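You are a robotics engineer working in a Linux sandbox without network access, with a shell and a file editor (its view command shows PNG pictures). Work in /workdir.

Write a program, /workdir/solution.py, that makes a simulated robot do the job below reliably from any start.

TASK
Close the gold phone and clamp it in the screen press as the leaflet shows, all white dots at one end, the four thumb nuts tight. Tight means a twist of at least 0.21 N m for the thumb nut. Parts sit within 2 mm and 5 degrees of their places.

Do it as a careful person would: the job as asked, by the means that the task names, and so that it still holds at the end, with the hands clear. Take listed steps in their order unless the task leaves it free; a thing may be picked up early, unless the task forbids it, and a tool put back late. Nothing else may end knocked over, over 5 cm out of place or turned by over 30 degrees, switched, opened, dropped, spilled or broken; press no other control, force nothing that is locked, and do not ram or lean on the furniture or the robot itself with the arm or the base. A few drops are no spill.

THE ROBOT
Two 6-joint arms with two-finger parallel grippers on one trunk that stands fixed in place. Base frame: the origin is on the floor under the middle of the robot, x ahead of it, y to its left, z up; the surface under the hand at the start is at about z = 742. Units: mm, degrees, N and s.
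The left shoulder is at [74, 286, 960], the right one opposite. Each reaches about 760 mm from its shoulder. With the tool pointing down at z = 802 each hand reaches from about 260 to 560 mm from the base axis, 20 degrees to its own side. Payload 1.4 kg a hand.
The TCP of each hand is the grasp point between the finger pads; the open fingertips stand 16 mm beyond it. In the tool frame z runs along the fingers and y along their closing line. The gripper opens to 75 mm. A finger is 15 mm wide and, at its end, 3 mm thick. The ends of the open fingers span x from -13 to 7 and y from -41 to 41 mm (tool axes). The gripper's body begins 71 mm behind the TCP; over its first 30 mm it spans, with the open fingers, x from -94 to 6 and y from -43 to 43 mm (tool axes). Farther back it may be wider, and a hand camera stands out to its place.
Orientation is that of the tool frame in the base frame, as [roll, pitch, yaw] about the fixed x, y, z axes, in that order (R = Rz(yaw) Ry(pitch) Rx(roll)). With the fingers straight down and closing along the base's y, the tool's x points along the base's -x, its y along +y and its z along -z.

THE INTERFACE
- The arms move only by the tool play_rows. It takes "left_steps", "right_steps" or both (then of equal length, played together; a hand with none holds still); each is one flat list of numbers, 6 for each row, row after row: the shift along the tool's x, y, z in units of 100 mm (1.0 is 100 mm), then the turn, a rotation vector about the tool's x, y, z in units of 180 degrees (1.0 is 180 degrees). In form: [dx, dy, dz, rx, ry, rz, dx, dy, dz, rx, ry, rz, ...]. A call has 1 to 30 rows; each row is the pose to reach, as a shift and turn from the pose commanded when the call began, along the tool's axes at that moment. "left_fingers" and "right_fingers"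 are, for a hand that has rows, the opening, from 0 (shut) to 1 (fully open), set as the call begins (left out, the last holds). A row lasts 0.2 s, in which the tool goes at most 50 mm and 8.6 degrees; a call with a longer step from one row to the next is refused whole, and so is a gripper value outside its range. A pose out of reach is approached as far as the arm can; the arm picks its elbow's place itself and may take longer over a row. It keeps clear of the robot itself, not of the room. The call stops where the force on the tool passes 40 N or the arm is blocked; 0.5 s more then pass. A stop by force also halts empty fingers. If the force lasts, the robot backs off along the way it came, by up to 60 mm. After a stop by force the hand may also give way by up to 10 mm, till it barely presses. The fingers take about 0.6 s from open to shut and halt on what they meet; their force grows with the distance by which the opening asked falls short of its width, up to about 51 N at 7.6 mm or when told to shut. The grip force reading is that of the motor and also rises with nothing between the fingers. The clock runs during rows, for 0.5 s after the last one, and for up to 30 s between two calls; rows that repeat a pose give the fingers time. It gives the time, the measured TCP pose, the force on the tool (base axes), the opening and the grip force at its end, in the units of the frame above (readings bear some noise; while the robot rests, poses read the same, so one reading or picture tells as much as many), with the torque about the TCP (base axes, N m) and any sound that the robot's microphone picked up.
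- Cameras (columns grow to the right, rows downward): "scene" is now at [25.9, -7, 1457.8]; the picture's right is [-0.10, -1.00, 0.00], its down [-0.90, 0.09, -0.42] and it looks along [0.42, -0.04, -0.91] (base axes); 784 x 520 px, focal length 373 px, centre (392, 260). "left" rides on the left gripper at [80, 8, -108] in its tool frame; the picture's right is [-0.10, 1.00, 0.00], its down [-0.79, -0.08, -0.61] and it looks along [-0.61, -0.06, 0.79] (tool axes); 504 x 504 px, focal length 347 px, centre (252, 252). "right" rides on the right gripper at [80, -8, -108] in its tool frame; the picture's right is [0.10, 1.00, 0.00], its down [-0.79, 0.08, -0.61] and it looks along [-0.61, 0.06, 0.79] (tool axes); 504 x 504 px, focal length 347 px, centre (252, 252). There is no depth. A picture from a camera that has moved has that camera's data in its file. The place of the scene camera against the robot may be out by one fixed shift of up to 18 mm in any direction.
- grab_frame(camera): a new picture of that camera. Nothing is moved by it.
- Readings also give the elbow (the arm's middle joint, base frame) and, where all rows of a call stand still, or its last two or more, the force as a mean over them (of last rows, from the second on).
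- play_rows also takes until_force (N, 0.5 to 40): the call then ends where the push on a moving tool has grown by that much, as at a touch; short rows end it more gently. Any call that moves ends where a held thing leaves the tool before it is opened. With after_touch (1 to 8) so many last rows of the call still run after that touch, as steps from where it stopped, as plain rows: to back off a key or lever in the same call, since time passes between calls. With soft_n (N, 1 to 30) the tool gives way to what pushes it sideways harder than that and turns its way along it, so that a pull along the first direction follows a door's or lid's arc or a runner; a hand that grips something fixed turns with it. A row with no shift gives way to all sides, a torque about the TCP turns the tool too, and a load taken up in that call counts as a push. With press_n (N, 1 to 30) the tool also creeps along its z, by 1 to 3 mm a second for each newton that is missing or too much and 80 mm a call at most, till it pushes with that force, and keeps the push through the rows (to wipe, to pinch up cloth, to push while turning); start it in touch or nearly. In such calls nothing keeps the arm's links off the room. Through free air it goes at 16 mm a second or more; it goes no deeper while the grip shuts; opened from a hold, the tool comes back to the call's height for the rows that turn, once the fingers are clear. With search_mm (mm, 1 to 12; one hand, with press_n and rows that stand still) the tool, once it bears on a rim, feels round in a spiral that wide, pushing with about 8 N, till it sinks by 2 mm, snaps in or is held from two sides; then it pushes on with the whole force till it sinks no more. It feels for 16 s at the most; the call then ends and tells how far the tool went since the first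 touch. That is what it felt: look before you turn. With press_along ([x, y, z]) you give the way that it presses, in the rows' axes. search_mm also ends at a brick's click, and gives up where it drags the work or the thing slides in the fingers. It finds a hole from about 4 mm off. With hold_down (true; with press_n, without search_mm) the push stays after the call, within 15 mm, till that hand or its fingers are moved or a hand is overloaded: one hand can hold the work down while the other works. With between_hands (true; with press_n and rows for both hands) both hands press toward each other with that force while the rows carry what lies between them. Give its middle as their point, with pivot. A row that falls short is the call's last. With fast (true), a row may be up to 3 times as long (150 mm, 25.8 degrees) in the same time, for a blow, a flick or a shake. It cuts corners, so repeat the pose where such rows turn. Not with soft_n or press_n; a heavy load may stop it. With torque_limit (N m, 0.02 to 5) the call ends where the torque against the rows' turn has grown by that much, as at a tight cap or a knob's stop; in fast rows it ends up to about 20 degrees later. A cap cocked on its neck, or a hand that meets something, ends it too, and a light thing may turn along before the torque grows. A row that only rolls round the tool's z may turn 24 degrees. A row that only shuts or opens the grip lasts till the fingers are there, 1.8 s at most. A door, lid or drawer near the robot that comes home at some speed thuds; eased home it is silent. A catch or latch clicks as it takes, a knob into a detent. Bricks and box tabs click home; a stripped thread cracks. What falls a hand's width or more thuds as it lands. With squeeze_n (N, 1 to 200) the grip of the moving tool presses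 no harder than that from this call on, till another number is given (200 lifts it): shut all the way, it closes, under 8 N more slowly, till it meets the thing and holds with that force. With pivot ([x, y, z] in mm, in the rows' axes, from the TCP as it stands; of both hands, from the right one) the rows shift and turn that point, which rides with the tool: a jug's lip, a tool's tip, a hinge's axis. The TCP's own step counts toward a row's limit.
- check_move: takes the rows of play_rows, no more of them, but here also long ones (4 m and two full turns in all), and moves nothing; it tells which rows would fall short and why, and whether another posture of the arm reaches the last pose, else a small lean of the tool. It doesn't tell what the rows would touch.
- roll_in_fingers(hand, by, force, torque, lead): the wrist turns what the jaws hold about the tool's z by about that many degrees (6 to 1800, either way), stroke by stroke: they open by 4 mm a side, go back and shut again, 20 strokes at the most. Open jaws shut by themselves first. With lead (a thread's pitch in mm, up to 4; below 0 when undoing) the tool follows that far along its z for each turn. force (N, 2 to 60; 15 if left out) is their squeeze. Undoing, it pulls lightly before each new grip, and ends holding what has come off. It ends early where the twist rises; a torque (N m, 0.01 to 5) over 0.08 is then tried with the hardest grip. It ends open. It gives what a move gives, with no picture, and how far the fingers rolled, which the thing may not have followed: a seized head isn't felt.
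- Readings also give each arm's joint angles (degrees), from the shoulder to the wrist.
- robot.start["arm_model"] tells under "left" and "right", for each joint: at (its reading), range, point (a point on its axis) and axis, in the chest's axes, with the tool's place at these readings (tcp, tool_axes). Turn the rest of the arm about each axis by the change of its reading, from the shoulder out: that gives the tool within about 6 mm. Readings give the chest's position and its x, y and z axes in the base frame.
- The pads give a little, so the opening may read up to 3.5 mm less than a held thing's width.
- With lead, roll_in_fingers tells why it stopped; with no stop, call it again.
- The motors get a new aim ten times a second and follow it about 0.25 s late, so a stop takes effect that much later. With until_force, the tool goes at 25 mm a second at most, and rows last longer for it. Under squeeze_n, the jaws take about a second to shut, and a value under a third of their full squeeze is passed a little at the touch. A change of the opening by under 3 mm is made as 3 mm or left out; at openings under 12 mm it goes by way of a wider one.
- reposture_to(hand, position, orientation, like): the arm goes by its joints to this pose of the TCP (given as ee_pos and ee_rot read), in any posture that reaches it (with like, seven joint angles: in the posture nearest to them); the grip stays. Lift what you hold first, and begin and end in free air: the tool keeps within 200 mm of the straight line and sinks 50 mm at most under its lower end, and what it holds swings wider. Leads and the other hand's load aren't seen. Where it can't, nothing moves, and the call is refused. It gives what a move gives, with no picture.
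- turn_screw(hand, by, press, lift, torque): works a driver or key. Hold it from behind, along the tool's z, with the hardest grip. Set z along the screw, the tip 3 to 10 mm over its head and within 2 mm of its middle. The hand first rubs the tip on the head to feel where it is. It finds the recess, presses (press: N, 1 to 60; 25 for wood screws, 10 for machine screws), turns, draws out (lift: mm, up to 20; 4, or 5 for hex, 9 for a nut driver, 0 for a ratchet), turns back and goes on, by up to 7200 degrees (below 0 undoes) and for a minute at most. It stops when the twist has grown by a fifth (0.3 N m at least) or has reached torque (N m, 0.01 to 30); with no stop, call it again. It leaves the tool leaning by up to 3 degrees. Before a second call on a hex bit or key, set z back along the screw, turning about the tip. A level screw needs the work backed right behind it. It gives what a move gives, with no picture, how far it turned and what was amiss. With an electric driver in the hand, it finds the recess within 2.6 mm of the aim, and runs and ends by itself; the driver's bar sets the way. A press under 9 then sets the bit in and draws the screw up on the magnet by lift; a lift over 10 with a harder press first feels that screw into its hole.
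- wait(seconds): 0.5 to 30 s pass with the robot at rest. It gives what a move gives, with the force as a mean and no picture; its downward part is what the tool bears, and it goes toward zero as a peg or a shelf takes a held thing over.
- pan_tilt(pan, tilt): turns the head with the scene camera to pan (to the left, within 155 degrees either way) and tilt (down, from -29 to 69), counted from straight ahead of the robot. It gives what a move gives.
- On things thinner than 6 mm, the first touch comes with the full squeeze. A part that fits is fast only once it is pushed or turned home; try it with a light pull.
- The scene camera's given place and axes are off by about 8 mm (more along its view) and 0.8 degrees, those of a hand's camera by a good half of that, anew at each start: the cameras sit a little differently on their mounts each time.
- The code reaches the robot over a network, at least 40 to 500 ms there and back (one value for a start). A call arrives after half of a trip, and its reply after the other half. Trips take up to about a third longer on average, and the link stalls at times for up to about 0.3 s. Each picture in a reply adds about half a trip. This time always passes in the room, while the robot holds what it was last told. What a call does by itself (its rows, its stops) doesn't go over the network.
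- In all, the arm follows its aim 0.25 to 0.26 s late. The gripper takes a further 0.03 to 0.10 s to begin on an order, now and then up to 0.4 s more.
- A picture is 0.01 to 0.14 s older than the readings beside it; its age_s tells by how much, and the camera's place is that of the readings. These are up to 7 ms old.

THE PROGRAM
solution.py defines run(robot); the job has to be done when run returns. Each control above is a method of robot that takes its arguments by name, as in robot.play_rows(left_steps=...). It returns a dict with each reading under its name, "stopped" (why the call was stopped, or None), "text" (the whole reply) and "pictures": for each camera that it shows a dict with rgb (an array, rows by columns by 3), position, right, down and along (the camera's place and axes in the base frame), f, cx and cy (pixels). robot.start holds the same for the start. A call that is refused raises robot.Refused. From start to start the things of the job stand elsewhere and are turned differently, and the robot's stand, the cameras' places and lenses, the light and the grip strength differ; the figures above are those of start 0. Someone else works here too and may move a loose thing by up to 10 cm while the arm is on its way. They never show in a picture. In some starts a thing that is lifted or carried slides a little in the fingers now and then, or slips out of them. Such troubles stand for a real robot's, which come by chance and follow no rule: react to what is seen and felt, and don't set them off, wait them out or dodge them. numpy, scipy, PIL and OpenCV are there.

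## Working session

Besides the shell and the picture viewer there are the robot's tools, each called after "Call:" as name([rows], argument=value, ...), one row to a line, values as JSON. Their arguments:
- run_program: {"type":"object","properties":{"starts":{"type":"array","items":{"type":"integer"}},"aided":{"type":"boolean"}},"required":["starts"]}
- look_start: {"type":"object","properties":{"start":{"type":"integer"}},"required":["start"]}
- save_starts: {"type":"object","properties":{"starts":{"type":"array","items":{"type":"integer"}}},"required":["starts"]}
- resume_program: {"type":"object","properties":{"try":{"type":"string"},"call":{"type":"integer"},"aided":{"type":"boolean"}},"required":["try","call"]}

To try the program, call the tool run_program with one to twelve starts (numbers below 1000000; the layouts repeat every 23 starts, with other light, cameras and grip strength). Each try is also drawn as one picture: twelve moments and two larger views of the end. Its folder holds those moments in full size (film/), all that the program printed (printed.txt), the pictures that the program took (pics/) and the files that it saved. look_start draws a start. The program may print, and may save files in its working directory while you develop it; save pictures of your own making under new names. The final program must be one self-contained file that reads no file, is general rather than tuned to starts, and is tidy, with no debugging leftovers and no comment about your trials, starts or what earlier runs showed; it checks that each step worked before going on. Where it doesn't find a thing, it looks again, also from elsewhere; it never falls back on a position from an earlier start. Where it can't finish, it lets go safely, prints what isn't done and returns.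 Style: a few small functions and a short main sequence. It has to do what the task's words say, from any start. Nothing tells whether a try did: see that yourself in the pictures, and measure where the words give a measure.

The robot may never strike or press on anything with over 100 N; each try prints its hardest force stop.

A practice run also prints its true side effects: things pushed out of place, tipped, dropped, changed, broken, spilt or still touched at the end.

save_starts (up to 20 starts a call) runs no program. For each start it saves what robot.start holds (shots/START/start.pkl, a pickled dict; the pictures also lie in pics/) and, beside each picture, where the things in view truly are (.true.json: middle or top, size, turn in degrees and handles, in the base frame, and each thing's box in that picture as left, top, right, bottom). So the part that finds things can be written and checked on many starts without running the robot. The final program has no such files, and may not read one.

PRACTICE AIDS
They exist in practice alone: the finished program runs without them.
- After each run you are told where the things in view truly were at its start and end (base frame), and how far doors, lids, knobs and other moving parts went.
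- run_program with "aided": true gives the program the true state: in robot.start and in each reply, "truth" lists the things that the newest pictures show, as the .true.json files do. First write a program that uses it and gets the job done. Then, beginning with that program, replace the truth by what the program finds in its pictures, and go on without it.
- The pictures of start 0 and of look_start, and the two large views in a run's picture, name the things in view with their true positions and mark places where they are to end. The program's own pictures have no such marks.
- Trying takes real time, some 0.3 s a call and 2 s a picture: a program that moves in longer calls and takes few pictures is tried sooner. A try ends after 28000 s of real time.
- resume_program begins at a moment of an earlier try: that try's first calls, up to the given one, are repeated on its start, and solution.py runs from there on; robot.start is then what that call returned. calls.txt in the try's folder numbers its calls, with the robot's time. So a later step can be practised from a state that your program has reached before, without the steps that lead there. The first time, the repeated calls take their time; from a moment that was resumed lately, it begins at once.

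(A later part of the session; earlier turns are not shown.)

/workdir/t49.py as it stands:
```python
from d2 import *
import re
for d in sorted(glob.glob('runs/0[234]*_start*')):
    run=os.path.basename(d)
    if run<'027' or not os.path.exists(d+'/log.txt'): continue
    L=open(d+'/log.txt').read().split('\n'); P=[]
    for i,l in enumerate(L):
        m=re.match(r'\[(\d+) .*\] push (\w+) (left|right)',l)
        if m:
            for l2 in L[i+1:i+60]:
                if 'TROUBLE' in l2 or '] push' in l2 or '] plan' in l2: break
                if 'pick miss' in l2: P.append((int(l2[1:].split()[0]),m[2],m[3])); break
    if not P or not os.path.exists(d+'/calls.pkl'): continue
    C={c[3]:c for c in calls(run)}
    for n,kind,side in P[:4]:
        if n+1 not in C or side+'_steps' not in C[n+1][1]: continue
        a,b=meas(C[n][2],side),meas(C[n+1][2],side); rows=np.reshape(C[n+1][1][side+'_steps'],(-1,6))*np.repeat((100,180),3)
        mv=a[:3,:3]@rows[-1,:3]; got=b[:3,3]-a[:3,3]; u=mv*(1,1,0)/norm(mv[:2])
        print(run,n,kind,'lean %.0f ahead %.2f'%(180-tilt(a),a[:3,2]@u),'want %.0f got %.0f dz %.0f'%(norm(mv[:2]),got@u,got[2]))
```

Call:
run_program(starts=[7,13,3,16,21,5], aided=true)

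```text
start 7: the program ran to its end; ended at 438 s after 241 calls; force stops 0; side effects: none; picture: runs/049_start7/film.png
truly, at the start (base frame, mm): screen press base middle [425.0, 54.0, 770.0], turned -45.0 degrees; pressing pad middle [230.0, 88.0, 744.0], turned -45.0 degrees; open gold phone middle [624.0, 2.0, 745.0], turned 46.0 degrees; small logic board middle [510.0, -215.0, 744.0], turned -72.0 degrees; narrow silver battery middle [483.0, -124.0, 744.0], turned 11.0 degrees; small phone screen middle [678.0, -51.0, 751.0], turned 44.0 degrees; pressing pad middle [390.0, -86.0, 744.0], turned 150.0 degrees; press plate middle [365.0, 229.0, 756.0], turned 43.0 degrees; thumb nut middle [455.0, -170.0, 749.0], turned -93.0 degrees; thumb nut middle [533.0, -62.0, 749.0], turned 110.0 degrees; thumb nut middle [636.0, -181.0, 747.0], turned 84.0 degrees; thumb nut middle [271.0, 150.0, 749.0], turned -117.0 degrees; tablet main board middle [187.0, 293.0, 751.0], turned -45.0 degrees; tablet battery middle [290.0, 339.0, 745.0], turned -45.0 degrees; tablet battery middle [233.0, 396.0, 745.0], turned -45.0 degrees
truly, at the end (base frame, mm): screen press base middle [425.0, 54.0, 770.0], turned -45.0 degrees; pressing pad middle [230.0, 88.0, 744.0], turned -45.0 degrees; open gold phone middle [624.0, 2.0, 745.0], turned 46.0 degrees; small logic board middle [398.0, -100.0, 744.0], turned -60.0 degrees; narrow silver battery middle [483.0, -124.0, 744.0], turned 11.0 degrees; small phone screen middle [678.0, -51.0, 751.0], turned 44.0 degrees; pressing pad middle [323.0, -9.0, 744.0], turned 134.0 degrees; press plate middle [366.0, 232.0, 756.0], turned 43.0 degrees; thumb nut middle [455.0, -170.0, 749.0], turned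 -93.0 degrees; thumb nut middle [509.0, -216.0, 749.0], turned 22.0 degrees; thumb nut middle [636.0, -181.0, 747.0], turned 84.0 degrees; thumb nut middle [271.0, 150.0, 749.0], turned -117.0 degrees; tablet battery middle [233.0, 396.0, 745.0], turned -45.0 degrees; tablet main board middle [187.0, 293.0, 751.0], turned -45.0 degrees; tablet battery middle [290.0, 339.0, 745.0], turned -45.0 degrees; open tablet middle [92.0, 502.0, 755.0], turned -45.0 degrees

start 13: the program ran to its end; ended at 753 s after 409 calls; force stops 0; side effects: none; picture: runs/049_start13/film.png
truly, at the start (base frame, mm): screen press base middle [469.0, 211.0, 770.0], turned -13.0 degrees; pressing pad middle [203.0, 186.0, 744.0], turned -44.0 degrees; open gold phone middle [596.0, 106.0, 745.0], turned 49.0 degrees; small logic board middle [387.0, 96.0, 744.0], turned 94.0 degrees; narrow silver battery middle [298.0, 188.0, 744.0], turned 137.0 degrees; small phone screen middle [647.0, 46.0, 751.0], turned 45.0 degrees; pressing pad middle [325.0, 85.0, 744.0], turned -66.0 degrees; press plate middle [325.0, 339.0, 756.0], turned 47.0 degrees; thumb nut middle [532.0, 18.0, 749.0], turned 9.0 degrees; thumb nut middle [439.0, 56.0, 749.0], turned -54.0 degrees; thumb nut middle [240.0, 247.0, 749.0], turned 143.0 degrees; tablet battery middle [255.0, 445.0, 745.0], turned -45.0 degrees; tablet main board middle [152.0, 400.0, 751.0], turned -45.0 degrees; tablet battery middle [198.0, 502.0, 745.0], turned -45.0 degrees; press leaflet middle [674.0, 342.0, 873.0], turned -45.0 degrees
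truly, at the end (base frame, mm): screen press base middle [469.0, 211.0, 770.0], turned -13.0 degrees; pressing pad middle [203.0, 186.0, 744.0], turned -44.0 degrees; open gold phone middle [475.0, 92.0, 745.0], turned 0.0 degrees; small logic board middle [316.0, 45.0, 744.0], turned 151.0 degrees; narrow silver battery middle [307.0, 123.0, 744.0], turned -150.0 degrees; small phone screen middle [647.0, 46.0, 751.0], turned 45.0 degrees; pressing pad middle [425.0, -18.0, 744.0], turned 135.0 degrees; press plate middle [325.0, 339.0, 756.0], turned 47.0 degrees; thumb nut middle [532.0, 18.0, 749.0], turned 9.0 degrees; thumb nut middle [378.0, 75.0, 749.0], turned 86.0 degrees; thumb nut middle [521.0, -163.0, 747.0], turned 107.0 degrees; thumb nut middle [240.0, 247.0, 749.0], turned 143.0 degrees; tablet main board middle [152.0, 400.0, 751.0], turned -45.0 degrees; tablet battery middle [255.0, 445.0, 745.0], turned -45.0 degrees; tablet battery middle [198.0, 502.0, 745.0], turned -45.0 degrees; open tablet middle [57.0, 608.0, 755.0], turned -45.0 degrees

start 3: the program ran to its end; ended at 745 s after 394 calls; force stops 0; side effects: none; picture: runs/049_start3/film.png
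truly, at the start (base frame, mm): screen press base middle [559.0, 240.0, 770.0], turned -44.0 degrees; pressing pad middle [269.0, 190.0, 744.0], turned -49.0 degrees; open gold phone middle [643.0, 99.0, 745.0], turned 43.0 degrees; small logic board middle [539.0, 36.0, 744.0], turned 117.0 degrees; narrow silver battery middle [568.0, -88.0, 744.0], turned -140.0 degrees; small phone screen middle [712.0, 46.0, 751.0], turned 43.0 degrees; pressing pad middle [402.0, 106.0, 744.0], turned 36.0 degrees; press plate middle [367.0, 298.0, 756.0], turned 47.0 degrees; thumb nut middle [451.0, 36.0, 749.0], turned -142.0 degrees; thumb nut middle [500.0, -64.0, 749.0], turned -179.0 degrees; thumb nut middle [623.0, -31.0, 749.0], turned -152.0 degrees; thumb nut middle [447.0, 216.0, 749.0], turned -28.0 degrees; shield can middle [194.0, 322.0, 744.0], turned -45.0 degrees; tablet main board middle [223.0, 400.0, 751.0], turned -45.0 degrees; tablet battery middle [325.0, 445.0, 745.0], turned -45.0 degrees; tablet battery middle [269.0, 502.0, 745.0], turned -45.0 degrees
truly, at the end (base frame, mm): screen press base middle [559.0, 240.0, 770.0], turned -44.0 degrees; pressing pad middle [269.0, 190.0, 744.0], turned -49.0 degrees; open gold phone middle [492.0, 8.0, 745.0], turned -15.0 degrees; small logic board middle [509.0, 83.0, 744.0], turned -105.0 degrees; narrow silver battery middle [434.0, 401.0, 744.0], turned 135.0 degrees; small phone screen middle [712.0, 46.0, 751.0], turned 43.0 degrees; pressing pad middle [403.0, 119.0, 744.0], turned 165.0 degrees; press plate middle [367.0, 298.0, 756.0], turned 47.0 degrees; thumb nut middle [401.0, 32.0, 749.0], turned -156.0 degrees; thumb nut middle [500.0, -64.0, 749.0], turned -179.0 degrees; thumb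 nut middle [623.0, -31.0, 749.0], turned -152.0 degrees; thumb nut middle [439.0, 224.0, 753.0], turned -15.0 degrees; tablet main board middle [223.0, 400.0, 751.0], turned -45.0 degrees; shield can middle [194.0, 322.0, 744.0], turned -45.0 degrees; tablet battery middle [269.0, 502.0, 745.0], turned -45.0 degrees; tablet battery middle [325.0, 445.0, 745.0], turned -45.0 degrees

start 16: the program ran to its end; ended at 617 s after 324 calls; force stops 0; side effects: none; picture: runs/049_start16/film.png
truly, at the start (base frame, mm): screen press base middle [493.0, 152.0, 770.0], turned -43.0 degrees; pressing pad middle [407.0, -23.0, 744.0], turned 44.0 degrees; open gold phone middle [619.0, 74.0, 745.0], turned 45.0 degrees; small logic board middle [427.0, -111.0, 744.0], turned 62.0 degrees; narrow silver battery middle [492.0, -55.0, 744.0], turned -47.0 degrees; small phone screen middle [682.0, 11.0, 751.0], turned 45.0 degrees; pressing pad middle [353.0, 90.0, 744.0], turned 109.0 degrees; press plate middle [368.0, 304.0, 756.0], turned 45.0 degrees; thumb nut middle [542.0, -4.0, 749.0], turned -175.0 degrees; thumb nut middle [525.0, -117.0, 749.0], turned 50.0 degrees; thumb nut middle [605.0, -106.0, 749.0], turned 43.0 degrees; thumb nut middle [277.0, 206.0, 749.0], turned 166.0 degrees; tablet battery middle [290.0, 410.0, 745.0], turned -45.0 degrees; tablet main board middle [187.0, 364.0, 751.0], turned -45.0 degrees; tablet battery middle [233.0, 467.0, 745.0], turned -45.0 degrees; press leaflet middle [720.0, 277.0, 873.0], turned -43.0 degrees
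truly, at the end (base frame, mm): screen press base middle [493.0, 152.0, 770.0], turned -43.0 degrees; pressing pad middle [407.0, -23.0, 744.0], turned 44.0 degrees; open gold phone middle [619.0, 74.0, 745.0], turned 45.0 degrees; small logic board middle [221.0, 163.0, 744.0], turned -165.0 degrees; narrow silver battery middle [390.0, 93.0, 744.0], turned -150.0 degrees; small phone screen middle [682.0, 11.0, 751.0], turned 45.0 degrees; pressing pad middle [316.0, 115.0, 744.0], turned 31.0 degrees; press plate middle [368.0, 304.0, 756.0], turned 45.0 degrees; thumb nut middle [321.0, 39.0, 749.0], turned -5.0 degrees; thumb nut middle [525.0, -117.0, 749.0], turned 50.0 degrees; thumb nut middle [605.0, -106.0, 749.0], turned 43.0 degrees; thumb nut middle [277.0, 206.0, 749.0], turned 166.0 degrees; tablet main board middle [187.0, 364.0, 751.0], turned -45.0 degrees; tablet battery middle [233.0, 467.0, 745.0], turned -45.0 degrees; tablet battery middle [290.0, 410.0, 745.0], turned -45.0 degrees; open tablet middle [92.0, 573.0, 755.0], turned -45.0 degrees

start 21: the program ran to its end; ended at 197 s after 105 calls; force stops 0; side effects: none; picture: runs/049_start21/film.png
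truly, at the start (base frame, mm): screen press base middle [499.0, 46.0, 770.0], turned -43.0 degrees; pressing pad middle [252.0, 11.0, 744.0], turned -37.0 degrees; open gold phone middle [620.0, -62.0, 745.0], turned 46.0 degrees; small logic board middle [594.0, -241.0, 744.0], turned -23.0 degrees; narrow silver battery middle [417.0, -11.0, 744.0], turned 139.0 degrees; small phone screen middle [682.0, -131.0, 751.0], turned 45.0 degrees; pressing pad middle [347.0, -112.0, 744.0], turned -10.0 degrees; press plate middle [368.0, 163.0, 756.0], turned 45.0 degrees; thumb nut middle [476.0, -147.0, 749.0], turned -21.0 degrees; thumb nut middle [568.0, -184.0, 749.0], turned -179.0 degrees; thumb nut middle [484.0, -221.0, 749.0], turned -66.0 degrees; thumb nut middle [326.0, 36.0, 749.0], turned 151.0 degrees; tablet main board middle [187.0, 223.0, 751.0], turned -45.0 degrees; tablet battery middle [290.0, 269.0, 745.0], turned -45.0 degrees; tablet battery middle [233.0, 325.0, 745.0], turned -45.0 degrees; press leaflet middle [676.0, 200.0, 873.0], turned -43.0 degrees
truly, at the end (base frame, mm): screen press base middle [499.0, 46.0, 770.0], turned -43.0 degrees; pressing pad middle [252.0, 11.0, 744.0], turned -37.0 degrees; open gold phone middle [620.0, -62.0, 745.0], turned 46.0 degrees; small logic board middle [594.0, -241.0, 744.0], turned -23.0 degrees; narrow silver battery middle [452.0, -23.0, 744.0], turned -41.0 degrees; small phone screen middle [682.0, -131.0, 751.0], turned 45.0 degrees; pressing pad middle [347.0, -112.0, 744.0], turned -10.0 degrees; press plate middle [368.0, 163.0, 756.0], turned 45.0 degrees; thumb nut middle [476.0, -147.0, 749.0], turned -21.0 degrees; thumb nut middle [568.0, -184.0, 749.0], turned -179.0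 degrees; thumb nut middle [484.0, -221.0, 749.0], turned -66.0 degrees; thumb nut middle [263.0, 94.0, 749.0], turned -162.0 degrees; open tablet middle [92.0, 431.0, 755.0], turned -45.0 degrees; tablet battery middle [233.0, 325.0, 745.0], turned -45.0 degrees; tablet leaflet middle [254.0, 593.0, 873.0], turned -45.0 degrees; tablet battery middle [290.0, 269.0, 745.0], turned -45.0 degrees

start 5: the program ran to its end; ended at 368 s after 213 calls; force stops 0; side effects: none; picture: runs/049_start5/film.png
truly, at the start (base frame, mm): screen press base middle [494.0, 186.0, 770.0], turned 136.0 degrees; pressing pad middle [247.0, 148.0, 744.0], turned -42.0 degrees; open gold phone middle [621.0, 77.0, 745.0], turned 38.0 degrees; small logic board middle [697.0, -43.0, 744.0], turned -95.0 degrees; narrow silver battery middle [398.0, -40.0, 744.0], turned 44.0 degrees; small phone screen middle [682.0, 11.0, 751.0], turned 45.0 degrees; pressing pad middle [389.0, 75.0, 744.0], turned -68.0 degrees; press plate middle [368.0, 304.0, 756.0], turned 45.0 degrees; thumb nut middle [484.0, -24.0, 749.0], turned 63.0 degrees; thumb nut middle [575.0, -59.0, 749.0], turned 115.0 degrees; thumb nut middle [451.0, -71.0, 749.0], turned 94.0 degrees; thumb nut middle [271.0, 231.0, 749.0], turned -165.0 degrees; tablet battery middle [290.0, 410.0, 745.0], turned -45.0 degrees; tablet main board middle [187.0, 364.0, 751.0], turned -45.0 degrees; tablet battery middle [233.0, 467.0, 745.0], turned -45.0 degrees; press leaflet middle [691.0, 331.0, 873.0], turned -44.0 degrees
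truly, at the end (base frame, mm): screen press base middle [494.0, 186.0, 770.0], turned 136.0 degrees; pressing pad middle [247.0, 148.0, 744.0], turned -42.0 degrees; open gold phone middle [621.0, 77.0, 745.0], turned 38.0 degrees; small logic board middle [697.0, -43.0, 744.0], turned -95.0 degrees; narrow silver battery middle [433.0, 60.0, 744.0], turned 74.0 degrees; small phone screen middle [682.0, 11.0, 751.0], turned 45.0 degrees; pressing pad middle [352.0, 99.0, 744.0], turned 78.0 degrees; press plate middle [368.0, 304.0, 756.0], turned 45.0 degrees; thumb nut middle [484.0, -24.0, 749.0], turned 63.0 degrees; thumb nut middle [575.0, -59.0, 749.0], turned 115.0 degrees; thumb nut middle [451.0, -71.0, 749.0], turned 94.0 degrees; thumb nut middle [264.0, 236.0, 749.0], turned 173.0 degrees; tablet main board middle [187.0, 364.0, 751.0], turned -45.0 degrees; tablet battery middle [233.0, 467.0, 745.0], turned -45.0 degrees; tablet battery middle [290.0, 410.0, 745.0], turned -45.0 degrees; shield can middle [159.0, 286.0, 744.0], turned -45.0 degrees
```

```bash
cd /workdir; grep -E "FETCHED|GAVE UP|TROUBLE|NO POSE" runs/049_start*/log.txt | cut -c1-170; python3 t49.py | grep ^049
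```

```text
runs/049_start13/log.txt:[90 168s] FETCHED pad
runs/049_start13/log.txt:[213 415s] FETCHED battery
runs/049_start13/log.txt:[253 481s] FETCHED board
runs/049_start13/log.txt:[299 558s] FETCHED nut
runs/049_start13/log.txt:[371 700s] TROUBLE the phone has to be taken another way
runs/049_start13/log.txt:[402 742s] FETCHED phone
runs/049_start16/log.txt:[67 135s] FETCHED pad
runs/049_start16/log.txt:[141 292s] TROUBLE the left arm: stopped in row 20 (left hand): the held thing left the tool; the commanded pose is now the measured one
runs/049_start16/log.txt:[170 344s] FETCHED battery
runs/049_start16/log.txt:[212 418s] FETCHED board
runs/049_start16/log.txt:[231 445s] TROUBLE the left arm: stopped in row 4 (left hand): the held thing left the tool; the commanded pose is now the measured one
runs/049_start16/log.txt:[317 605s] FETCHED nut
runs/049_start16/log.txt:[317 605s] NO POSE phone
runs/049_start21/log.txt:[30 63s] NO POSE pad
runs/049_start21/log.txt:[49 99s] TROUBLE the right arm: stopped in row 8 (right hand): the held thing left the tool; the commanded pose is now the measured one
runs/049_start21/log.txt:[58 112s] TROUBLE the battery cannot be brought to its place
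runs/049_start21/log.txt:[58 112s] TROUBLE the battery cannot be brought to its place
runs/049_start21/log.txt:[58 112s] TROUBLE the battery cannot be brought to its place
runs/049_start21/log.txt:[58 112s] GAVE UP battery the battery cannot be brought to its place
runs/049_start21/log.txt:[58 112s] NO POSE board
runs/049_start21/log.txt:[98 187s] FETCHED nut
runs/049_start21/log.txt:[98 187s] NO POSE phone
runs/049_start3/log.txt:[89 184s] FETCHED pad
runs/049_start3/log.txt:[209 441s] FETCHED battery
runs/049_start3/log.txt:[267 540s] FETCHED board
runs/049_start3/log.txt:[306 606s] FETCHED nut
runs/049_start3/log.txt:[387 733s] GAVE UP phone the phone is not in its place
runs/049_start5/log.txt:[72 130s] FETCHED pad
runs/049_start5/log.txt:[145 259s] FETCHED battery
runs/049_start5/log.txt:[145 259s] TROUBLE the board cannot be brought to its place
runs/049_start5/log.txt:[152 270s] TROUBLE the board cannot be brought to its place
runs/049_start5/log.txt:[152 270s] TROUBLE the board cannot be brought to its place
runs/049_start5/log.txt:[152 270s] TROUBLE the board cannot be brought to its place
runs/049_start5/log.txt:[152 270s] GAVE UP board the board cannot be brought to its place
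runs/049_start5/log.txt:[157 279s] TROUBLE the nut is not where it was
runs/049_start5/log.txt:[206 359s] FETCHED nut
runs/049_start5/log.txt:[206 359s] NO POSE phone
runs/049_start7/log.txt:[93 185s] FETCHED pad
runs/049_start7/log.txt:[93 185s] NO POSE battery
runs/049_start7/log.txt:[128 244s] TROUBLE the board was not gripped
runs/049_start7/log.txt:[143 268s] TROUBLE the board was not gripped
runs/049_start7/log.txt:[162 304s] TROUBLE the left arm has no free way
runs/049_start7/log.txt:[165 308s] TROUBLE the left arm has no free way
runs/049_start7/log.txt:[172 328s] TROUBLE the board is not where it was
runs/049_start7/log.txt:[193 361s] FETCHED board
runs/049_start7/log.txt:[234 428s] FETCHED nut
runs/049_start7/log.txt:[234 428s] NO POSE phone
049_start13 152 battery lean 47 ahead -0.00 want 41 got 34 dz 1
049_start13 170 battery lean 15 ahead -0.21 want 27 got 28 dz 1
049_start13 188 battery lean 46 ahead 0.52 want 39 got 36 dz 4
049_start13 360 phone lean 16 ahead -0.19 want 29 got 25 dz 0
049_start16 124 battery lean 63 ahead 0.14 want 58 got 56 dz 3
049_start3 63 pad lean 16 ahead -0.27 want 39 got 28 dz 1
049_start3 147 battery lean 16 ahead -0.28 want 54 got 41 dz 0
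049_start3 167 battery lean 49 ahead -0.03 want 56 got 56 dz 4
049_start3 186 battery lean 49 ahead -0.11 want 53 got 52 dz 1
049_start5 111 battery lean 18 ahead -0.21 want 47 got 46 dz 0
049_start7 66 pad lean 12 ahead -0.08 want 46 got 43 dz 1
049_start7 160 board lean 17 ahead -0.16 want 39 got 36 dz 2
```

```bash
cd /workdir && cp -r s s_v8 && cat build.py && cat s/a_geometry.py s/b_shapes.py s/c_belief.py
```

```text
"""build.py [final | extra files...]"""
import sys,glob
src=''.join(open(f).read() for f in sorted(glob.glob('/workdir/s/[a-z]_*.py')))
if sys.argv[1:]==['final']:
    src=''.join(l for l in src.splitlines(True) if '#DEV' not in l)
else:
    src='import os\nos.environ["OPENBLAS_NUM_THREADS"]="1"\n'+src+'\ncv2.setNumThreads(1)\n'
    src+=open('/workdir/devhead.py').read()+''.join('\n'+open(f).read() for f in sys.argv[1:])
open('/workdir/solution.py','w').write(src); compile(src,'solution.py','exec')
"""Closes the gold phone and clamps it in the screen press.

Shape models are matched to the pictures. One Kalman filter holds the places of the parts and the errors of
the arms and cameras, so that every picture improves both. Units: mm, degrees, N and N m.
"""
import contextlib
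import itertools
from typing import NamedTuple

import cv2
import numpy as np
from numpy.linalg import inv, norm
from scipy import fft
from scipy.linalg import block_diag
from scipy.ndimage import gaussian_filter1d, maximum_filter1d
from scipy.optimize import linprog
from scipy.spatial import ConvexHull
from scipy.spatial.transform import Rotation

X, Y, Z = 0, 1, 2
SURFACE = 742.0


class Trouble(Exception):
    """A step did not work out."""


class Bump(Trouble):
    """An arm met something."""


# ---------------------------------------------------------------- poses, singly or in stacks

def shift(x=0.0, y=0.0, z=0.0):
    place = np.stack(np.broadcast_arrays(x, y, z), -1)
    pose = np.zeros(place.shape[:-1] + (4, 4)) + np.eye(4)
    pose[..., :3, 3] = place
    return pose


def turn(axis, degrees):
    angle, i, j = np.radians(degrees), (axis + 1) % 3, (axis + 2) % 3
    pose = np.zeros(angle.shape + (4, 4)) + np.eye(4)
    pose[..., i, i] = pose[..., j, j] = np.cos(angle)
    pose[..., j, i], pose[..., i, j] = np.sin(angle), -np.sin(angle)
    return pose


def apply(pose, points):
    place = pose[:3, 3] if pose.ndim == 2 else pose[..., None, :3, 3]
    return np.asarray(points, float) @ pose[..., :3, :3].swapaxes(-1, -2) + place


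def to_twist(pose):
    return np.r_[pose[:3, 3], np.degrees(Rotation.from_matrix(pose[:3, :3]).as_rotvec())]


def from_axes(axes, place):
    pose = shift(*place)
    pose[:3, :3] = axes
    return pose


def from_twist(twist):
    return from_axes(cv2.Rodrigues(np.radians(twist[3:]))[0], twist[:3])


def heading(pose):
    return np.degrees(np.arctan2(pose[1, 0], pose[0, 0]))


def tilt(pose):
    return np.degrees(np.arccos(min(1.0, pose[2, 2])))


def bearing_of(side, points):
    x, y, _ = np.moveaxis(points - np.array(SHOULDER[side]), -1, 0)
    return np.degrees(np.arctan2(y, x))


def levelled(pose, height):
    return shift(*pose[:2, 3], height) @ turn(Z, heading(pose))


def combinations(*choices):
    return np.array(list(itertools.product(*choices)), float).T


# ---------------------------------------------------------------- arm kinematics

SHOULDER = {"left": (60.0, 300.0, 960.0), "right": (60.0, -300.0, 960.0)}
CRANK, UPPER_ARM, FOREARM, WRIST, TOOL = 20.0, 264.0, 252.24, 74.0, (44.0, 0.0, 166.3)
AXES = (Z, Y, Y, Y, X, Z)
JOINT_LOW = np.array([-135.0, -80.0, 20.0, -70.0, -84.0, -115.0])
JOINT_HIGH = np.array([135.0, 112.0, 155.0, 98.0, 84.0, 115.0])


def link_steps(side, joints, forearm=FOREARM):
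    """The steps from frame to frame: shoulder, six joints, tool."""
    offsets = ((0, 0, 0), (CRANK, 0, 0), (0, 0, UPPER_ARM), (0, 0, forearm), (0, 0, WRIST), (0, 0, 0))
    moving = [shift(*offsets[k]) @ turn(AXES[k], joints[..., k]) for k in range(6)]
    return [shift(*SHOULDER[side]), *moving, shift(*TOOL)]


def chained(steps):
    return list(itertools.accumulate(steps, np.matmul))


def tool_pose(side, joints):
    return chained(link_steps(side, joints))[-1]


def joints_for(side, pose, least_bend=0.0):
    """Joint angles for a tool pose; where the arm is too short, it points at it."""
    x, y, z = np.moveaxis(pose[..., :3, 3] - pose[..., :3, :3] @ TOOL - SHOULDER[side], -1, 0)
    bearing = np.arctan2(y, x)
    hand = turn(Z, -np.degrees(bearing)) @ pose
    pitch = np.arctan2(hand[..., 0, 2], hand[..., 2, 2]) % (2 * np.pi)
    out, up = np.hypot(x, y) - CRANK - WRIST * np.sin(pitch), z - WRIST * np.cos(pitch)
    bend = np.arccos(np.clip((out ** 2 + up ** 2 - UPPER_ARM ** 2 - FOREARM ** 2) / (2 * UPPER_ARM * FOREARM), -1, 1))
    bend = np.maximum(bend, np.radians(least_bend))
    rise = np.arctan2(out, up) - np.arctan2(FOREARM * np.sin(bend), UPPER_ARM + FOREARM * np.cos(bend))
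    swing, roll = -np.arcsin(np.clip(hand[..., 1, 2], -1, 1)), np.arctan2(hand[..., 1, 0], hand[..., 1, 1])
    return np.degrees(np.stack([bearing, rise, bend, pitch - rise - bend, swing, roll], -1))


# ---------------------------------------------------------------- shapes

class Solid:
    """A convex body of one colour. Upright faces are darker by `shade`; `trust` weighs its edges."""

    def __init__(self, corners, colour, shade=0.65, trust=1.0):
        self.corners, self.colour, self.shade, self.trust = np.array(corners, float), colour, shade, trust
        hull = ConvexHull(self.corners)
        self.planes, face = np.unique(hull.equations.round(6) + 0.0, axis=0, return_inverse=True)
        face, normals = face.ravel(), self.planes[:, :3]
        self.edges = [(*self.corners[np.delete(hull.simplices[i], k)], normals[face[i]], normals[face[j]])
                      for i, near in enumerate(hull.neighbors) for k, j in enumerate(near) if face[i] < face[j]]

    def colours(self, up):
        return np.outer(self.shade + (1 - self.shade) * np.abs(self.planes[:, :3] @ up), self.colour)

    def samples(self, spacing):
        """Rows of point, edge direction, the two face normals and weight."""
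        printed = np.ptp(self.corners[:, 2]) < 0.25
        for a, b, one, other in self.edges:
            length = norm(b - a)
            if self.trust and length > 0.3 and not (printed and max(one[2], other[2]) < 0.9):
                count, weight = max(1, round(length / spacing)), self.trust * min(1, length / spacing)
                for k in range(count):
                    yield [*(a + (b - a) * (k + 0.5) / count), *((b - a) / length), *one, *other, weight]


class Shape:
    """Solids that move as one: the main body, the mark that tells its ends apart, and the rest."""

    def __init__(self, spacing, *solids):
        self.solids = solids
        self.samples = np.array([row for solid in solids for row in solid.samples(spacing)]).reshape(-1, 13)
        self.half, self.face = solids[0].corners.max(0)[:2], solids[0].corners[:, 2].max()
        self.top = max(solid.corners[:, 2].max() for solid in solids)

    def grid(self, along, across, height):
        """Points spread over its outline."""
        return combinations(np.linspace(-1, 1, along), np.linspace(-1, 1, across), (1,)).T * (*self.half, height)

    def foot(self, pose, along, across):
        """Points spread over the side that is down at a pose."""
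        return self.grid(along, across, self.top * (tilt(pose) > 110))

    def upturned(self):
        return shift(z=self.top) @ turn(X, 180.0)


def prism(outline, low, high, colour, **look):
    return Solid([(x, y, z) for x, y in outline for z in (low, high)], colour, **look)


def box(x0, x1, y0, y1):
    return np.array([(x0, y0), (x1, y0), (x1, y1), (x0, y1)], float)


def disc(x, y, radius, step=30):
    angle = np.radians(np.arange(0, 360, step))
    return np.stack([x + radius * np.cos(angle), y + radius * np.sin(angle)], 1)


def rounded(length, width, radius):
    angle = np.radians([90 * corner + 30 * k for corner in range(4) for k in range(4)])
    middles = np.repeat(CORNERS, 4, 0) * (np.array([length, width]) / 2 - radius)
    return middles + radius * np.stack([np.cos(angle), np.sin(angle)], 1)


def rim(outer, inner, low, high, colour, **look):
    return [prism([outer[k - 1], outer[k], inner[k], inner[k - 1]], low, high, colour, **look)
            for k in range(len(outer))]


def corner_guides(middle, half, leg, thick, low, high):
    x, y = half
    legs = box(x, x + thick, y - leg, y + thick), box(x - leg, x, y, y + thick)
    return [prism(one * corner + middle, low, high, BLACK, shade=0.9) for corner in CORNERS for one in legs]


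def finger(side):
    tip = [(x, y, 16) for x in (7, -5) for y in (0, 2)]
    knee = [(6.5, 0, -11), (6.5, 7.3, -11), (-25, 0.8, -11), (-25, 7, -11)]
    root = [(6.5, 3, -61), (6.5, 24, -61), (6.5, 24, -52), (-70, 3, -45), (-70, 24, -45), (-70, 3, -61)]
    return Shape(1.5, Solid(np.array(tip + knee) * (1, side, 1), CHARCOAL, shade=1),
                 Solid(np.array(knee + root) * (1, side, 1), CHARCOAL, shade=1, trust=0.3))


BLACK, CHARCOAL, WHITE, STEEL, BRASS = (30, 30, 30), (45, 45, 45), (220, 218, 210), (170, 170, 170), (170, 130, 55)
CORNERS = np.array([(1, 1), (-1, 1), (-1, -1), (1, -1)])
STUDS, STUD_TOP, GUIDE_TOP, RAIL_HEIGHT = CORNERS * (72.0, 45.0), 55.0, 24.0, 7.0
BOARD_POCKET, BATTERY_POCKET = (-39.0, -3.0), (20.0, 0.0)
SHAPES = {
    "mat": Shape(10, prism(box(-175, 175, -277.5, 277.5), -2, 0, (105, 105, 105), shade=0.8, trust=0.3),
                 prism(box(-205, 440, -308, 295), -30, -2, WHITE, trust=0)),
    "base": Shape(3, prism(rounded(179.7, 121.5, 7.4), 3, 16, (165, 55, 50)),
                  prism(disc(-79, 0, 7.4), 16, 16.2, WHITE),
                  *corner_guides((0, 0), (62.9, 29.8), 16, 3.4, 16, GUIDE_TOP),
                  *[prism(disc(*stud, 4), 16, 36, (140, 90, 85), shade=0.8, trust=0) for stud in STUDS],
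                  *[prism(disc(*stud, 4), 36, STUD_TOP, STEEL, shade=0.8, trust=0.6) for stud in STUDS]),
    "plate": Shape(3, prism(box(-84, 84, -56, 56), 0, 5, (190, 190, 195), shade=0.55),
                   prism(disc(0, 0, 14), 12, 27, CHARCOAL),
                   *[prism(disc(*stud, 5), 5, 5.1, CHARCOAL) for stud in STUDS]),
    "pad": Shape(2.5, prism(rounded(123.8, 57.8, 6.5), 1.1, 5, (235, 95, 45), shade=0.75)),
    "screen": Shape(2.5, prism(rounded(123.8, 57.7, 6.4), 1.2, 3, (42, 42, 42), shade=0.9, trust=0.6),
                    prism(disc(-56, 18, 3.3), 3, 3.1, WHITE, trust=3),
                    prism(box(-57, -55.1, -5.6, 5.6), 3, 3.1, (150, 150, 150), trust=2)),
    "phone": Shape(2.5, prism(rounded(123.5, 57.5, 7), 1, 1.1, (150, 125, 85), trust=0),
                   prism(disc(-52.1, 22.1, 3.15), 1.3, 1.5, WHITE),
                   *rim(rounded(124, 58, 7), rounded(120.4, 54.4, 5.2), 1.2, 6.4, (200, 170, 115), shade=0.42, trust=0.6),
                   prism(rounded(116, 49.7, 3), 1.1, 1.3, (85, 85, 87), trust=0.3),
                   *corner_guides(BOARD_POCKET, (15.5, 18.5), 7, 1.6, 1.3, 2.2),
                   *corner_guides(BATTERY_POCKET, (34.6, 17.5), 10, 1.6, 1.3, 2.2)),
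    "battery": Shape(2, prism(box(-33.6, 33.6, -16.8, 16.8), 1.1, 2.7, STEEL, trust=0),
                     prism(box(21.6, 30.3, -14.9, 14.9), 4, 4.1, (60, 120, 205)),
                     prism(box(-27.9, 33.7, -16.9, 16.9), 0.7, 4, (175, 175, 178), shade=0.55),
                     prism(box(-34, -27.9, -17, 17), 1, 2.8, (205, 135, 55), shade=0.85)),
    "nut": Shape(1.5, prism(disc(0, 0, 13.8, 15), 5, 15, BRASS, shade=0.6),
                 prism(disc(0, 0, 4.2), -0.1, 15.1, (30, 22, 10), trust=0.7),
                 prism(disc(0, 0, 7.5), 0, 5, BRASS, shade=0.7, trust=0.7)),
    "board": Shape(1.5, prism(box(-14.85, 14.85, -17.9, 17.9), 0.3, 2.3, (35, 85, 50), shade=0.75),
                   prism(box(8.45, 13.7, -7.2, 7.2), 2.3, 2.5, (200, 110, 45)),
                   prism(box(-13, 5.1, -16.15, 16.15), 2.3, 4, (150, 148, 142), shade=0.5)),
    "rails": Shape(3, *[prism(box(x - 3, x + 3, -25, 25), 0, RAIL_HEIGHT, CHARCOAL, trust=0) for x in (40, -40)]),
}
SYMMETRY = {"pad": 180, "plate": 180, "nut": 8}
FINGERS = {side: finger(side) for side in (1, -1)}
PALM = Shape(1, prism(box(-94, 9, -90, 90), -100, -55, CHARCOAL, trust=0))
DECK = Shape(1, prism(box(-200, 178, -455, 455), 870, 895, CHARCOAL, trust=0))


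# ---------------------------------------------------------------- belief

class Node:
    """A frame that hangs on a parent frame; `error` is what the pictures have taught about it."""

    def __init__(self, belief, parent, local, sigma, shape=None, kind="robot"):
        self.belief, self.shape, self.kind = belief, shape, kind
        self.rows = slice(len(belief.cov), len(belief.cov) + 6)
        belief.nodes.append(self)
        belief.cov = np.pad(belief.cov, (0, 6))
        self.seen = self.match = self.wound = 0.0
        self.hang(parent, local, sigma)

    @property
    def pose(self):
        own = self.local @ self.error
        return self.parent.pose @ own if self.parent else own

    def rests_on(self, other):
        return bool(self.parent) and (self.parent is other or self.parent.rests_on(other))

    def hang(self, parent, local, sigma):
        self.parent, self.local, self.error = parent, local, np.eye(4)
        self.forget(1.0, sigma)

    def forget(self, share, sigma):
        """Lets a share of what was learnt fade back to zero, give or take `sigma`."""
        kept = np.sqrt(1 - share)
        self.error = from_twist(kept * to_twist(self.error))
        self.belief.cov[self.rows] *= kept
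        self.belief.cov[:, self.rows] *= kept
        self.doubt(np.sqrt(share) * np.array(sigma))

    def doubt(self, sigma):
        self.belief.cov[self.rows, self.rows] += np.diag(np.square(sigma))

    def jacobian(self, frame):
        """How all errors move this node, as a twist in `frame`."""
        result, back, node = np.zeros((6, len(self.belief.cov))), inv(frame), self
        while node:
            pose = back @ node.pose
            result[:, node.rows] = np.kron(np.eye(2), pose[:3, :3])
            result[:3, node.rows][:, 3:] = np.radians(np.cross(pose[:3, 3], pose[:3, :3].T).T)
            node = node.parent
        return result


class Belief:
    """All frames and the joint covariance of their errors."""

    def __init__(self):
        self.nodes, self.cov = [], np.zeros((0, 0))

    def save(self):
        return self.cov.copy(), [dict(vars(node)) for node in self.nodes]

    def restore(self, saved):
        self.cov = saved[0].copy()
        for node, state in zip(self.nodes, saved[1]):
            vars(node).update(state)

    def nudge(self, change):
        for node in self.nodes:
            node.error = node.error @ from_twist(change[node.rows])
```

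```bash
cd /workdir && cat s/d_vision.py
```

```text
# ---------------------------------------------------------------- matching shapes to a picture

CHANNELS = np.float32([[0.3, 0.5, 0.2], [1.0, -1.0, 0.0], [0.5, 0.5, -1.0]])
WIDE = ((4, 16), (2, 6), (1, 4), (1, 3))
NEAR = ((2, 9), (1, 4), (1, 3))
FINE = ((1, 6), (1, 3))
SHINY = ("plate", "screen", "nut")
GOOD_MATCH, SURE_MATCH, WELL_SEEN = 0.45, 0.65, 15


def cast(things, camera, slopes):
    """Colour, depth and index of the thing that each ray from a camera meets first."""
    rays = np.c_[slopes.reshape(-1, 2), np.ones(slopes.size // 2)]
    u, v = rays[:, 0].copy(), rays[:, 1].copy()
    colour, depth, owner = np.full(rays.shape, 150.0), np.full(len(rays), np.inf), np.full(len(rays), -1)
    for index, thing in enumerate(things):
        pose = thing.pose
        eye, back, up = inv(pose) @ camera, inv(camera) @ pose, (0, 0, 1) if thing.kind == "robot" else pose[Z, :3]
        for solid in thing.shape.solids:
            corners = apply(back, solid.corners)
            at = corners[:, :2] / np.maximum(corners[:, 2:], 1e-3)
            low, high = (at.min(0), at.max(0)) if corners[:, 2].min() > 1 else ((-9, -9), (9, 9))
            near = np.flatnonzero((u >= low[0]) & (u <= high[0]) & (v >= low[1]) & (v <= high[1]))
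            if not len(near) or corners[:, 2].max() < 1:
                continue
            slope = rays[near] @ (solid.planes[:, :3] @ eye[:3, :3]).T + 1e-12
            reach = -(solid.planes @ eye[:, 3]) / slope
            entry = np.where(slope < 0, reach, -np.inf)
            first = entry.max(1)
            hit = (first < np.where(slope > 0, reach, np.inf).min(1)) & (first > 0) & (first < depth[near])
            near = near[hit]
            colour[near], depth[near], owner[near] = solid.colours(up)[entry[hit].argmax(1)], first[hit], index
    shape = slopes.shape[:-1]
    return (colour @ CHANNELS.T).reshape(*shape, 3), depth.reshape(shape), owner.reshape(shape)


def tops(things, points):
    """The height of these things, seen from far above, at each point."""
    sky = shift(*points.reshape(-1, 3).mean(0)[:2], 1e5) @ turn(X, 180.0)
    rays = apply(inv(sky), points)
    return np.maximum(1e5 - cast(things, sky, rays[..., :2] / rays[..., 2:])[1], SURFACE - 2)


def resting(shape, pose, supports):
    """The pose in which a shape comes to lie on what is under it."""
    foot = shape.grid(27, 9, 0) * (*(1 - 2.5 / shape.half), 0)
    heights = tops(supports, apply(levelled(pose, SURFACE), foot))
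    along, across, height = linprog((0, 0, 1), -(foot + (0, 0, 1)), -heights, bounds=(None, None)).x
    return levelled(pose, height) @ turn(Y, -np.degrees(np.arctan(along))) @ turn(X, np.degrees(np.arctan(across)))


class View:
    """A picture, in brightness and two colour differences, where its red is clipped, and the node of its camera."""

    def __init__(self, picture, camera):
        rgb = picture["rgb"].astype(np.float32)
        self.camera, self.focal = camera, picture["f"]
        self.centre, self.size = np.array([picture["cx"], picture["cy"]]) - 0.5, np.array(rgb.shape[1::-1])
        self.rgb = rgb  #DEV
        some = rgb[::6, ::6].reshape(-1, 3) + 1
        tint = some / some.mean(1, keepdims=True)
        grey = np.median(tint[np.ptp(tint, axis=1) <= max(0.35, np.ptp(tint, axis=1).min())], 0)
        image = rgb / grey @ CHANNELS.T
        red, _, blue = cv2.split(cv2.blur(rgb, (5, 5)))
        self.glare = (red > 240) & (blue < 190)
        self.levels = {step: cv2.GaussianBlur(image, (0, 0), blur) for step, blur in ((1, 0.6), (2, 1.6), (4, 3.4))}

    def project(self, points):
        local = apply(inv(self.camera.pose), points)
        return local[..., :2] / np.maximum(local[..., 2:], 1e-3) * self.focal + self.centre, local[..., 2]

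    def inside(self, pixels, border=0):
        return ((pixels > border) & (pixels < self.size - 1 - border)).all(-1)

    def sample(self, pixels, step=1):
        u, v = np.moveaxis(np.clip(pixels, -1e4, 1e4).astype(np.float32), -1, 0)
        return cv2.remap(self.levels[step], u, v, cv2.INTER_LINEAR, borderMode=cv2.BORDER_REPLICATE)

    def cast(self, things, pixels):
        return cast(things, self.camera.pose, (pixels - self.centre) / self.focal)

    def shows_face(self, things, part):
        """Whether most of a part's upper face is in sight, and not edge on."""
        pixels = self.project(apply(part.pose, part.shape.grid(7, 5, part.shape.face) * (0.8, 0.8, 1)))[0]
        own = [index for index, thing in enumerate(things) if thing is part or thing.rests_on(part)]
        eye = apply(inv(part.pose), self.camera.pose[:3, 3])
        return abs(eye[Z]) > 0.35 * norm(eye) and (self.inside(pixels) & np.isin(self.cast(things, pixels)[2], own)).mean() > 0.5

    def shows_reversed(self, things, part):
        """Whether the mark of a part shows at the other end than it should."""
        mark = part.shape.solids[1].corners.mean(0) + 0.6 * combinations((-1, 1), (-1, 1), (0,)).T
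        pixels = self.project(apply(part.pose, [mark, mark * (-1, -1, 1)]))[0]
        colour, _, owner = self.cast(things, pixels)
        expected, seen = (np.subtract(*pair.mean(1)) for pair in (colour, self.sample(pixels)))
        shown = self.inside(pixels).all() and (owner == things.index(part)).all()
        return shown and seen @ expected < -0.35 * expected @ expected


class Edges:
    """The edge points that a view should show, and how well the picture matches at offsets across each."""

    def __init__(self, view, things, wanted, step, reach):
        self.step, self.offsets = step, np.arange(-2 * reach, 2 * reach + 1) * step / 2
        self.gather(view, wanted)
        self.keep(view.inside(self.pixels, 3 * step) & (self.depth > 20))
        self.keep(view.cast(things, self.pixels)[1] > self.depth - 0.3)
        self.expect(view, things, wanted)
        if len(self.owner):
            self.compare(view, reach)

    def keep(self, mask):
        for name in ("owner", "shiny", "weight", "pixels", "depth", "normal", "jacobian"):
            setattr(self, name, getattr(self, name)[mask])

    def gather(self, view, wanted):
        columns = [self.outline(view, thing) for thing in wanted]
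        self.owner = np.repeat(np.arange(len(wanted)), [len(column[0]) for column in columns])
        self.shiny = np.array([thing.kind in SHINY for thing in wanted])[self.owner]
        *plain, blocks = zip(*columns)
        self.pixels, self.depth, self.normal, self.weight = map(np.concatenate, plain)
        self.jacobian = block_diag(*blocks)

    def outline(self, view, thing):
        """Pixel, depth, normal, weight and shift per twist for a thing's silhouette and sharp edges."""
        pose, rows = inv(view.camera.pose) @ thing.pose, thing.shape.samples
        sight = inv(pose)[:3, 3] - rows[:, :3]
        one, other = (sight * rows[:, 6:9]).sum(1) > 0, (sight * rows[:, 9:12]).sum(1) > 0
        rows = rows[(one != other) | (one & ((rows[:, 6:9] * rows[:, 9:12]).sum(1) < 0.5))][::self.step]
        local, direction = apply(pose, rows[:, :3]), rows[:, 3:6] @ pose[:3, :3].T
        depth = np.maximum(local[:, 2:], 1)
        flat = local[:, :2] / depth
        along = direction[:, :2] - flat * direction[:, 2:]
        length = norm(along, axis=1) + 1e-9
        normal = along[:, ::-1] * (1, -1) / length[:, None]
        pull = np.c_[normal, -(flat * normal).sum(1)] * view.focal / depth @ pose[:3, :3]
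        weight = rows[:, 12] * np.minimum(1, length * np.minimum(1, view.focal / depth[:, 0]))
        jacobian = np.c_[pull, np.radians(np.cross(rows[:, :3], pull))]
        return flat * view.focal + view.centre, depth[:, 0], normal, weight, jacobian

    def expect(self, view, things, wanted):
        across = np.arange(-9.5, 10) * self.step / 2
        colour, _, owner = view.cast(things, self.pixels[:, None] + across[:, None] * self.normal[:, None])
        slope = np.diff(colour, axis=1)
        contrast = norm(slope[:, 9], axis=1)
        masks = [index for index, thing in enumerate(things) if thing.kind == "robot" and thing not in wanted]
        good = (contrast > 12) & ~np.isin(owner, masks).any(1)
        self.weight = self.weight * np.minimum(1, contrast / 70) ** 2
        self.keep(good)
        self.pattern = gaussian_filter1d(slope[good], 2.2, axis=1, mode="constant")[:, 3:-3]

    def compare(self, view, reach):
        """Correlates with the pattern; also with brightness reversed if shiny, by it alone in glare, by hue alone."""
        across = np.arange(-2 * reach - 6.5, 2 * reach + 7) * self.step / 2
        line = self.pixels[:, None] + across[:, None] * self.normal[:, None]
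        along = (self.normal[:, ::-1] * (1, -1))[:, None] * self.step
        slope = np.diff(sum(view.sample(line + k * along, self.step) for k in (-1.3, 0, 1.3)) / 3, axis=1)
        window = np.exp(-0.5 * (np.arange(-6, 7) / 4.0) ** 2)
        slide = np.lib.stride_tricks.sliding_window_view
        cross = np.einsum("nsck,nkc->nsc", slide(slope, 13, axis=1), self.pattern * window[:, None])
        own, seen = (window @ self.pattern ** 2)[:, None], slide(slope ** 2, 13, axis=1) @ window

        def correlation(weights):
            size = np.abs(weights)
            return cross @ weights / np.sqrt((own @ size + 4) * ((seen + 0.06 * own) @ size + 4))

        glare = view.glare[tuple(self.pixels.round().astype(int).T[::-1])]
        self.score = np.max([correlation((1, 1, 1)), 0.8 * correlation((-1, 1, 1)) * self.shiny[:, None],
                             0.9 * correlation((1, 0, 0)) * glare[:, None],
                             0.9 * correlation((0, 1, 1)) * (own @ (0, 1, 1) > 250)], 0)

    def rough(self, prior):
        """The offsets, within a few sigma of the prior, that lay the most edges on good matches."""
        rng = np.random.default_rng(0)
        pick = rng.permutation(len(self.owner))[:350]
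        modes, sizes, _ = np.linalg.svd(self.jacobian @ np.linalg.cholesky(prior), full_matrices=False)
        modes = (modes * sizes)[:, :10]
        count = modes.shape[1]
        mean, spread = np.zeros(count), np.eye(count)
        for width in (9, 7, 5, 5, 3, 1):
            table = np.pad(maximum_filter1d(np.clip(self.score[pick], 0, 1) ** 3, width, axis=1), ((0, 0), (1, 1)))
            tries = np.vstack([mean, rng.multivariate_normal(mean, spread, 1200)])
            cell = np.clip((tries @ modes[pick].T - self.offsets[0]) * 2 / self.step + 1.5, 0, table.shape[1] - 1)
            gain = table[np.arange(len(pick)), cell.astype(int)] @ self.weight[pick] / self.weight[pick].sum()
            best = tries[np.argsort(0.003 * (tries ** 2).sum(1) - gain)[:50]]
            mean, spread = best[:4].mean(0), np.cov(best.T) + 1e-5 * np.eye(count)
        return modes @ best[0]

    def nearest(self, expected, width):
        """Offset and quality of the best match near the expected offset of each edge."""
        score, rows = self.score, np.arange(len(self.score))
        peak = (score[:, 1:-1] >= score[:, :-2]) & (score[:, 1:-1] > score[:, 2:])
        distance = (self.offsets[1:-1] - expected[:, None]) / width
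        k = (np.clip(score[:, 1:-1], 0, 1) ** 2 * peak / (1 + distance ** 2)).argmax(1) + 1
        a, b, c = score[rows, k - 1], score[rows, k], score[rows, k + 1]
        fraction = np.clip(0.5 * (a - c) / np.minimum(a - 2 * b + c, -1e-9), -0.5, 0.5)
        return self.offsets[k] + fraction * self.step / 2, np.clip((b - 0.4) / 0.35, 0, 1) * peak[rows, k - 1]

    def fit(self, prior, moved, expected, weight):
        """Robust least squares. Gives the gain, the pull on the prior and how well each edge matches."""
        for width in np.array([2.0, 1.4, 1.0, 0.7, 0.7]) * self.step:
            offset, quality = self.nearest(expected, 1.5 * width)
            trust = weight * quality / (1 + ((offset - expected) / width) ** 2) ** 2 / self.step ** 2
            information = self.jacobian.T @ (self.jacobian * trust[:, None])
            damping = inv(np.eye(len(prior)) + information @ prior)
            pull = damping @ (self.jacobian.T @ (trust * offset) + information @ moved)
            expected = self.jacobian @ (prior @ pull - moved)
        return damping @ information, pull, quality * (np.abs(offset - expected) < 1.3 * self.step)


def align(view, things, wanted, schedule):
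    """Updates the belief so that the edges of `wanted` fit the picture, and notes how well each one does."""
    belief = view.camera.belief
    total, counted, learnt = np.zeros(len(belief.cov)), np.ones(len(wanted)), 0.0
    jitter = np.diag(np.tile(np.square([0.15, 0.15, 0.3, 0.3, 0.3, 0.15]), len(wanted)))
    for thing in wanted:
        thing.seen = thing.match = 0.0
    for step, reach in schedule:
        edges = Edges(view, things, wanted, step, reach)
        if len(edges.owner) < 10:
            continue
        relative = np.vstack([thing.jacobian(thing.pose) - view.camera.jacobian(thing.pose) for thing in wanted])
        lever = belief.cov @ relative.T
        prior = relative @ lever + jitter
        expected = edges.rough(prior) if (step, reach) == schedule[0] else np.zeros(len(edges.owner))
        gain, pull, good = edges.fit(prior, relative @ total, expected, edges.weight * counted[edges.owner])
        belief.nudge(lever @ pull - total)
        total, learnt = lever @ pull, lever @ gain @ lever.T
        for index, thing in enumerate(wanted):
            weight = edges.weight * (edges.owner == index)
            thing.seen, thing.match = weight.sum(), weight @ good / (weight.sum() + 1e-9)
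            counted[index] = step > 1 or (thing.match > 0.3 and thing.seen > 5)
    belief.cov = belief.cov - learnt
    belief.cov = (belief.cov + belief.cov.T) / 2


# ---------------------------------------------------------------- finding shapes in a picture

def features(image):
    """Colour slopes and hue, scaled so that faint and strong ones count almost alike."""
    image = cv2.GaussianBlur(np.float32(image), (0, 0), 0.9)
    slopes = np.dstack([cv2.Sobel(image, -1, 1, 0), cv2.Sobel(image, -1, 0, 1)])
    hue = image[..., 1:] / (image[..., :1] + 20)
    return (slopes / np.sqrt((slopes ** 2).sum(2, keepdims=True) + 40 ** 2),
            hue / np.sqrt((hue ** 2).sum(2, keepdims=True) + 0.25 ** 2))


def ground_pixels(view, middle, cells, cell):
    span = np.arange(-cells, cells + 1) * cell
    return view.project(middle + np.dstack([*np.meshgrid(span, span), np.zeros((len(span), len(span)))]))[0]


def likely_poses(view, thing, attitude, ground, others, radius, count=12):
    """Likeness and pose where the picture, seen from above, looks most like a thing, within `radius` of it."""
    start, shape, first = thing.pose[:3, 3], thing.shape, heading(thing.pose) - SYMMETRY.get(thing.kind, 0) / 2
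    cell = max(1.0, norm(shape.half) / 45, radius / 220)
    middle, small, large = start + (0, 0, shape.face), int(norm(shape.half) / cell) + 5, int(radius / cell)
    pixels, patch = ground_pixels(view, middle, large + small, cell), ground_pixels(view, middle, small, cell)
    free = view.inside(pixels, 2) & (view.cast(others, pixels)[2] < 0)
    free = cv2.erode(np.float32(free), np.ones((3, 3)))[..., None]
    slopes, hue = features(view.sample(pixels))
    size = [fft.next_fast_len(len(pixels), True)] * 2
    spectrum = fft.rfft2(np.dstack([slopes, hue, (hue ** 2).sum(2), np.ones_like(free)]) * free, size, (0, 1))
    peaks = []
    for angle in first + np.arange(0, SYMMETRY.get(thing.kind, 360), 4 if small > 30 else 8):
        thing.local = inv(thing.parent.pose) @ shift(*start) @ turn(Z, angle) @ attitude
        colour, _, owner = view.cast([thing, *ground], patch)
        slopes, hue = features(colour)
        body = np.float32(owner == 0)
        slopes *= cv2.dilate(body, np.ones((5, 5)))[..., None]
        body = 0.3 * body[..., None] / (body.sum() + 1)
        kernel = np.dstack([slopes / ((slopes ** 2).sum() + 1), 2 * hue * body, -body, -(hue ** 2 * body).sum(2)])
        product = (spectrum * fft.rfft2(kernel, size, (0, 1)).conj()).sum(2)
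        score = np.float32(fft.irfft2(product, size)[:2 * large + 1, :2 * large + 1])
        y, x = np.nonzero(score == cv2.dilate(score, np.ones((9, 9))))
        peaks += [(score[y[k], x[k]], x[k] - large, y[k] - large, angle) for k in np.argsort(-score[y, x])[:count]]
    found = []
    for likeness, x, y, angle in sorted(peaks, reverse=True):
        pose = shift(cell * x, cell * y) @ shift(*start) @ turn(Z, angle) @ attitude
        if len(found) < count and all(norm(to_twist(inv(other) @ pose)) > 15 for _, other in found):
            found.append((likeness, pose))
    return found
```

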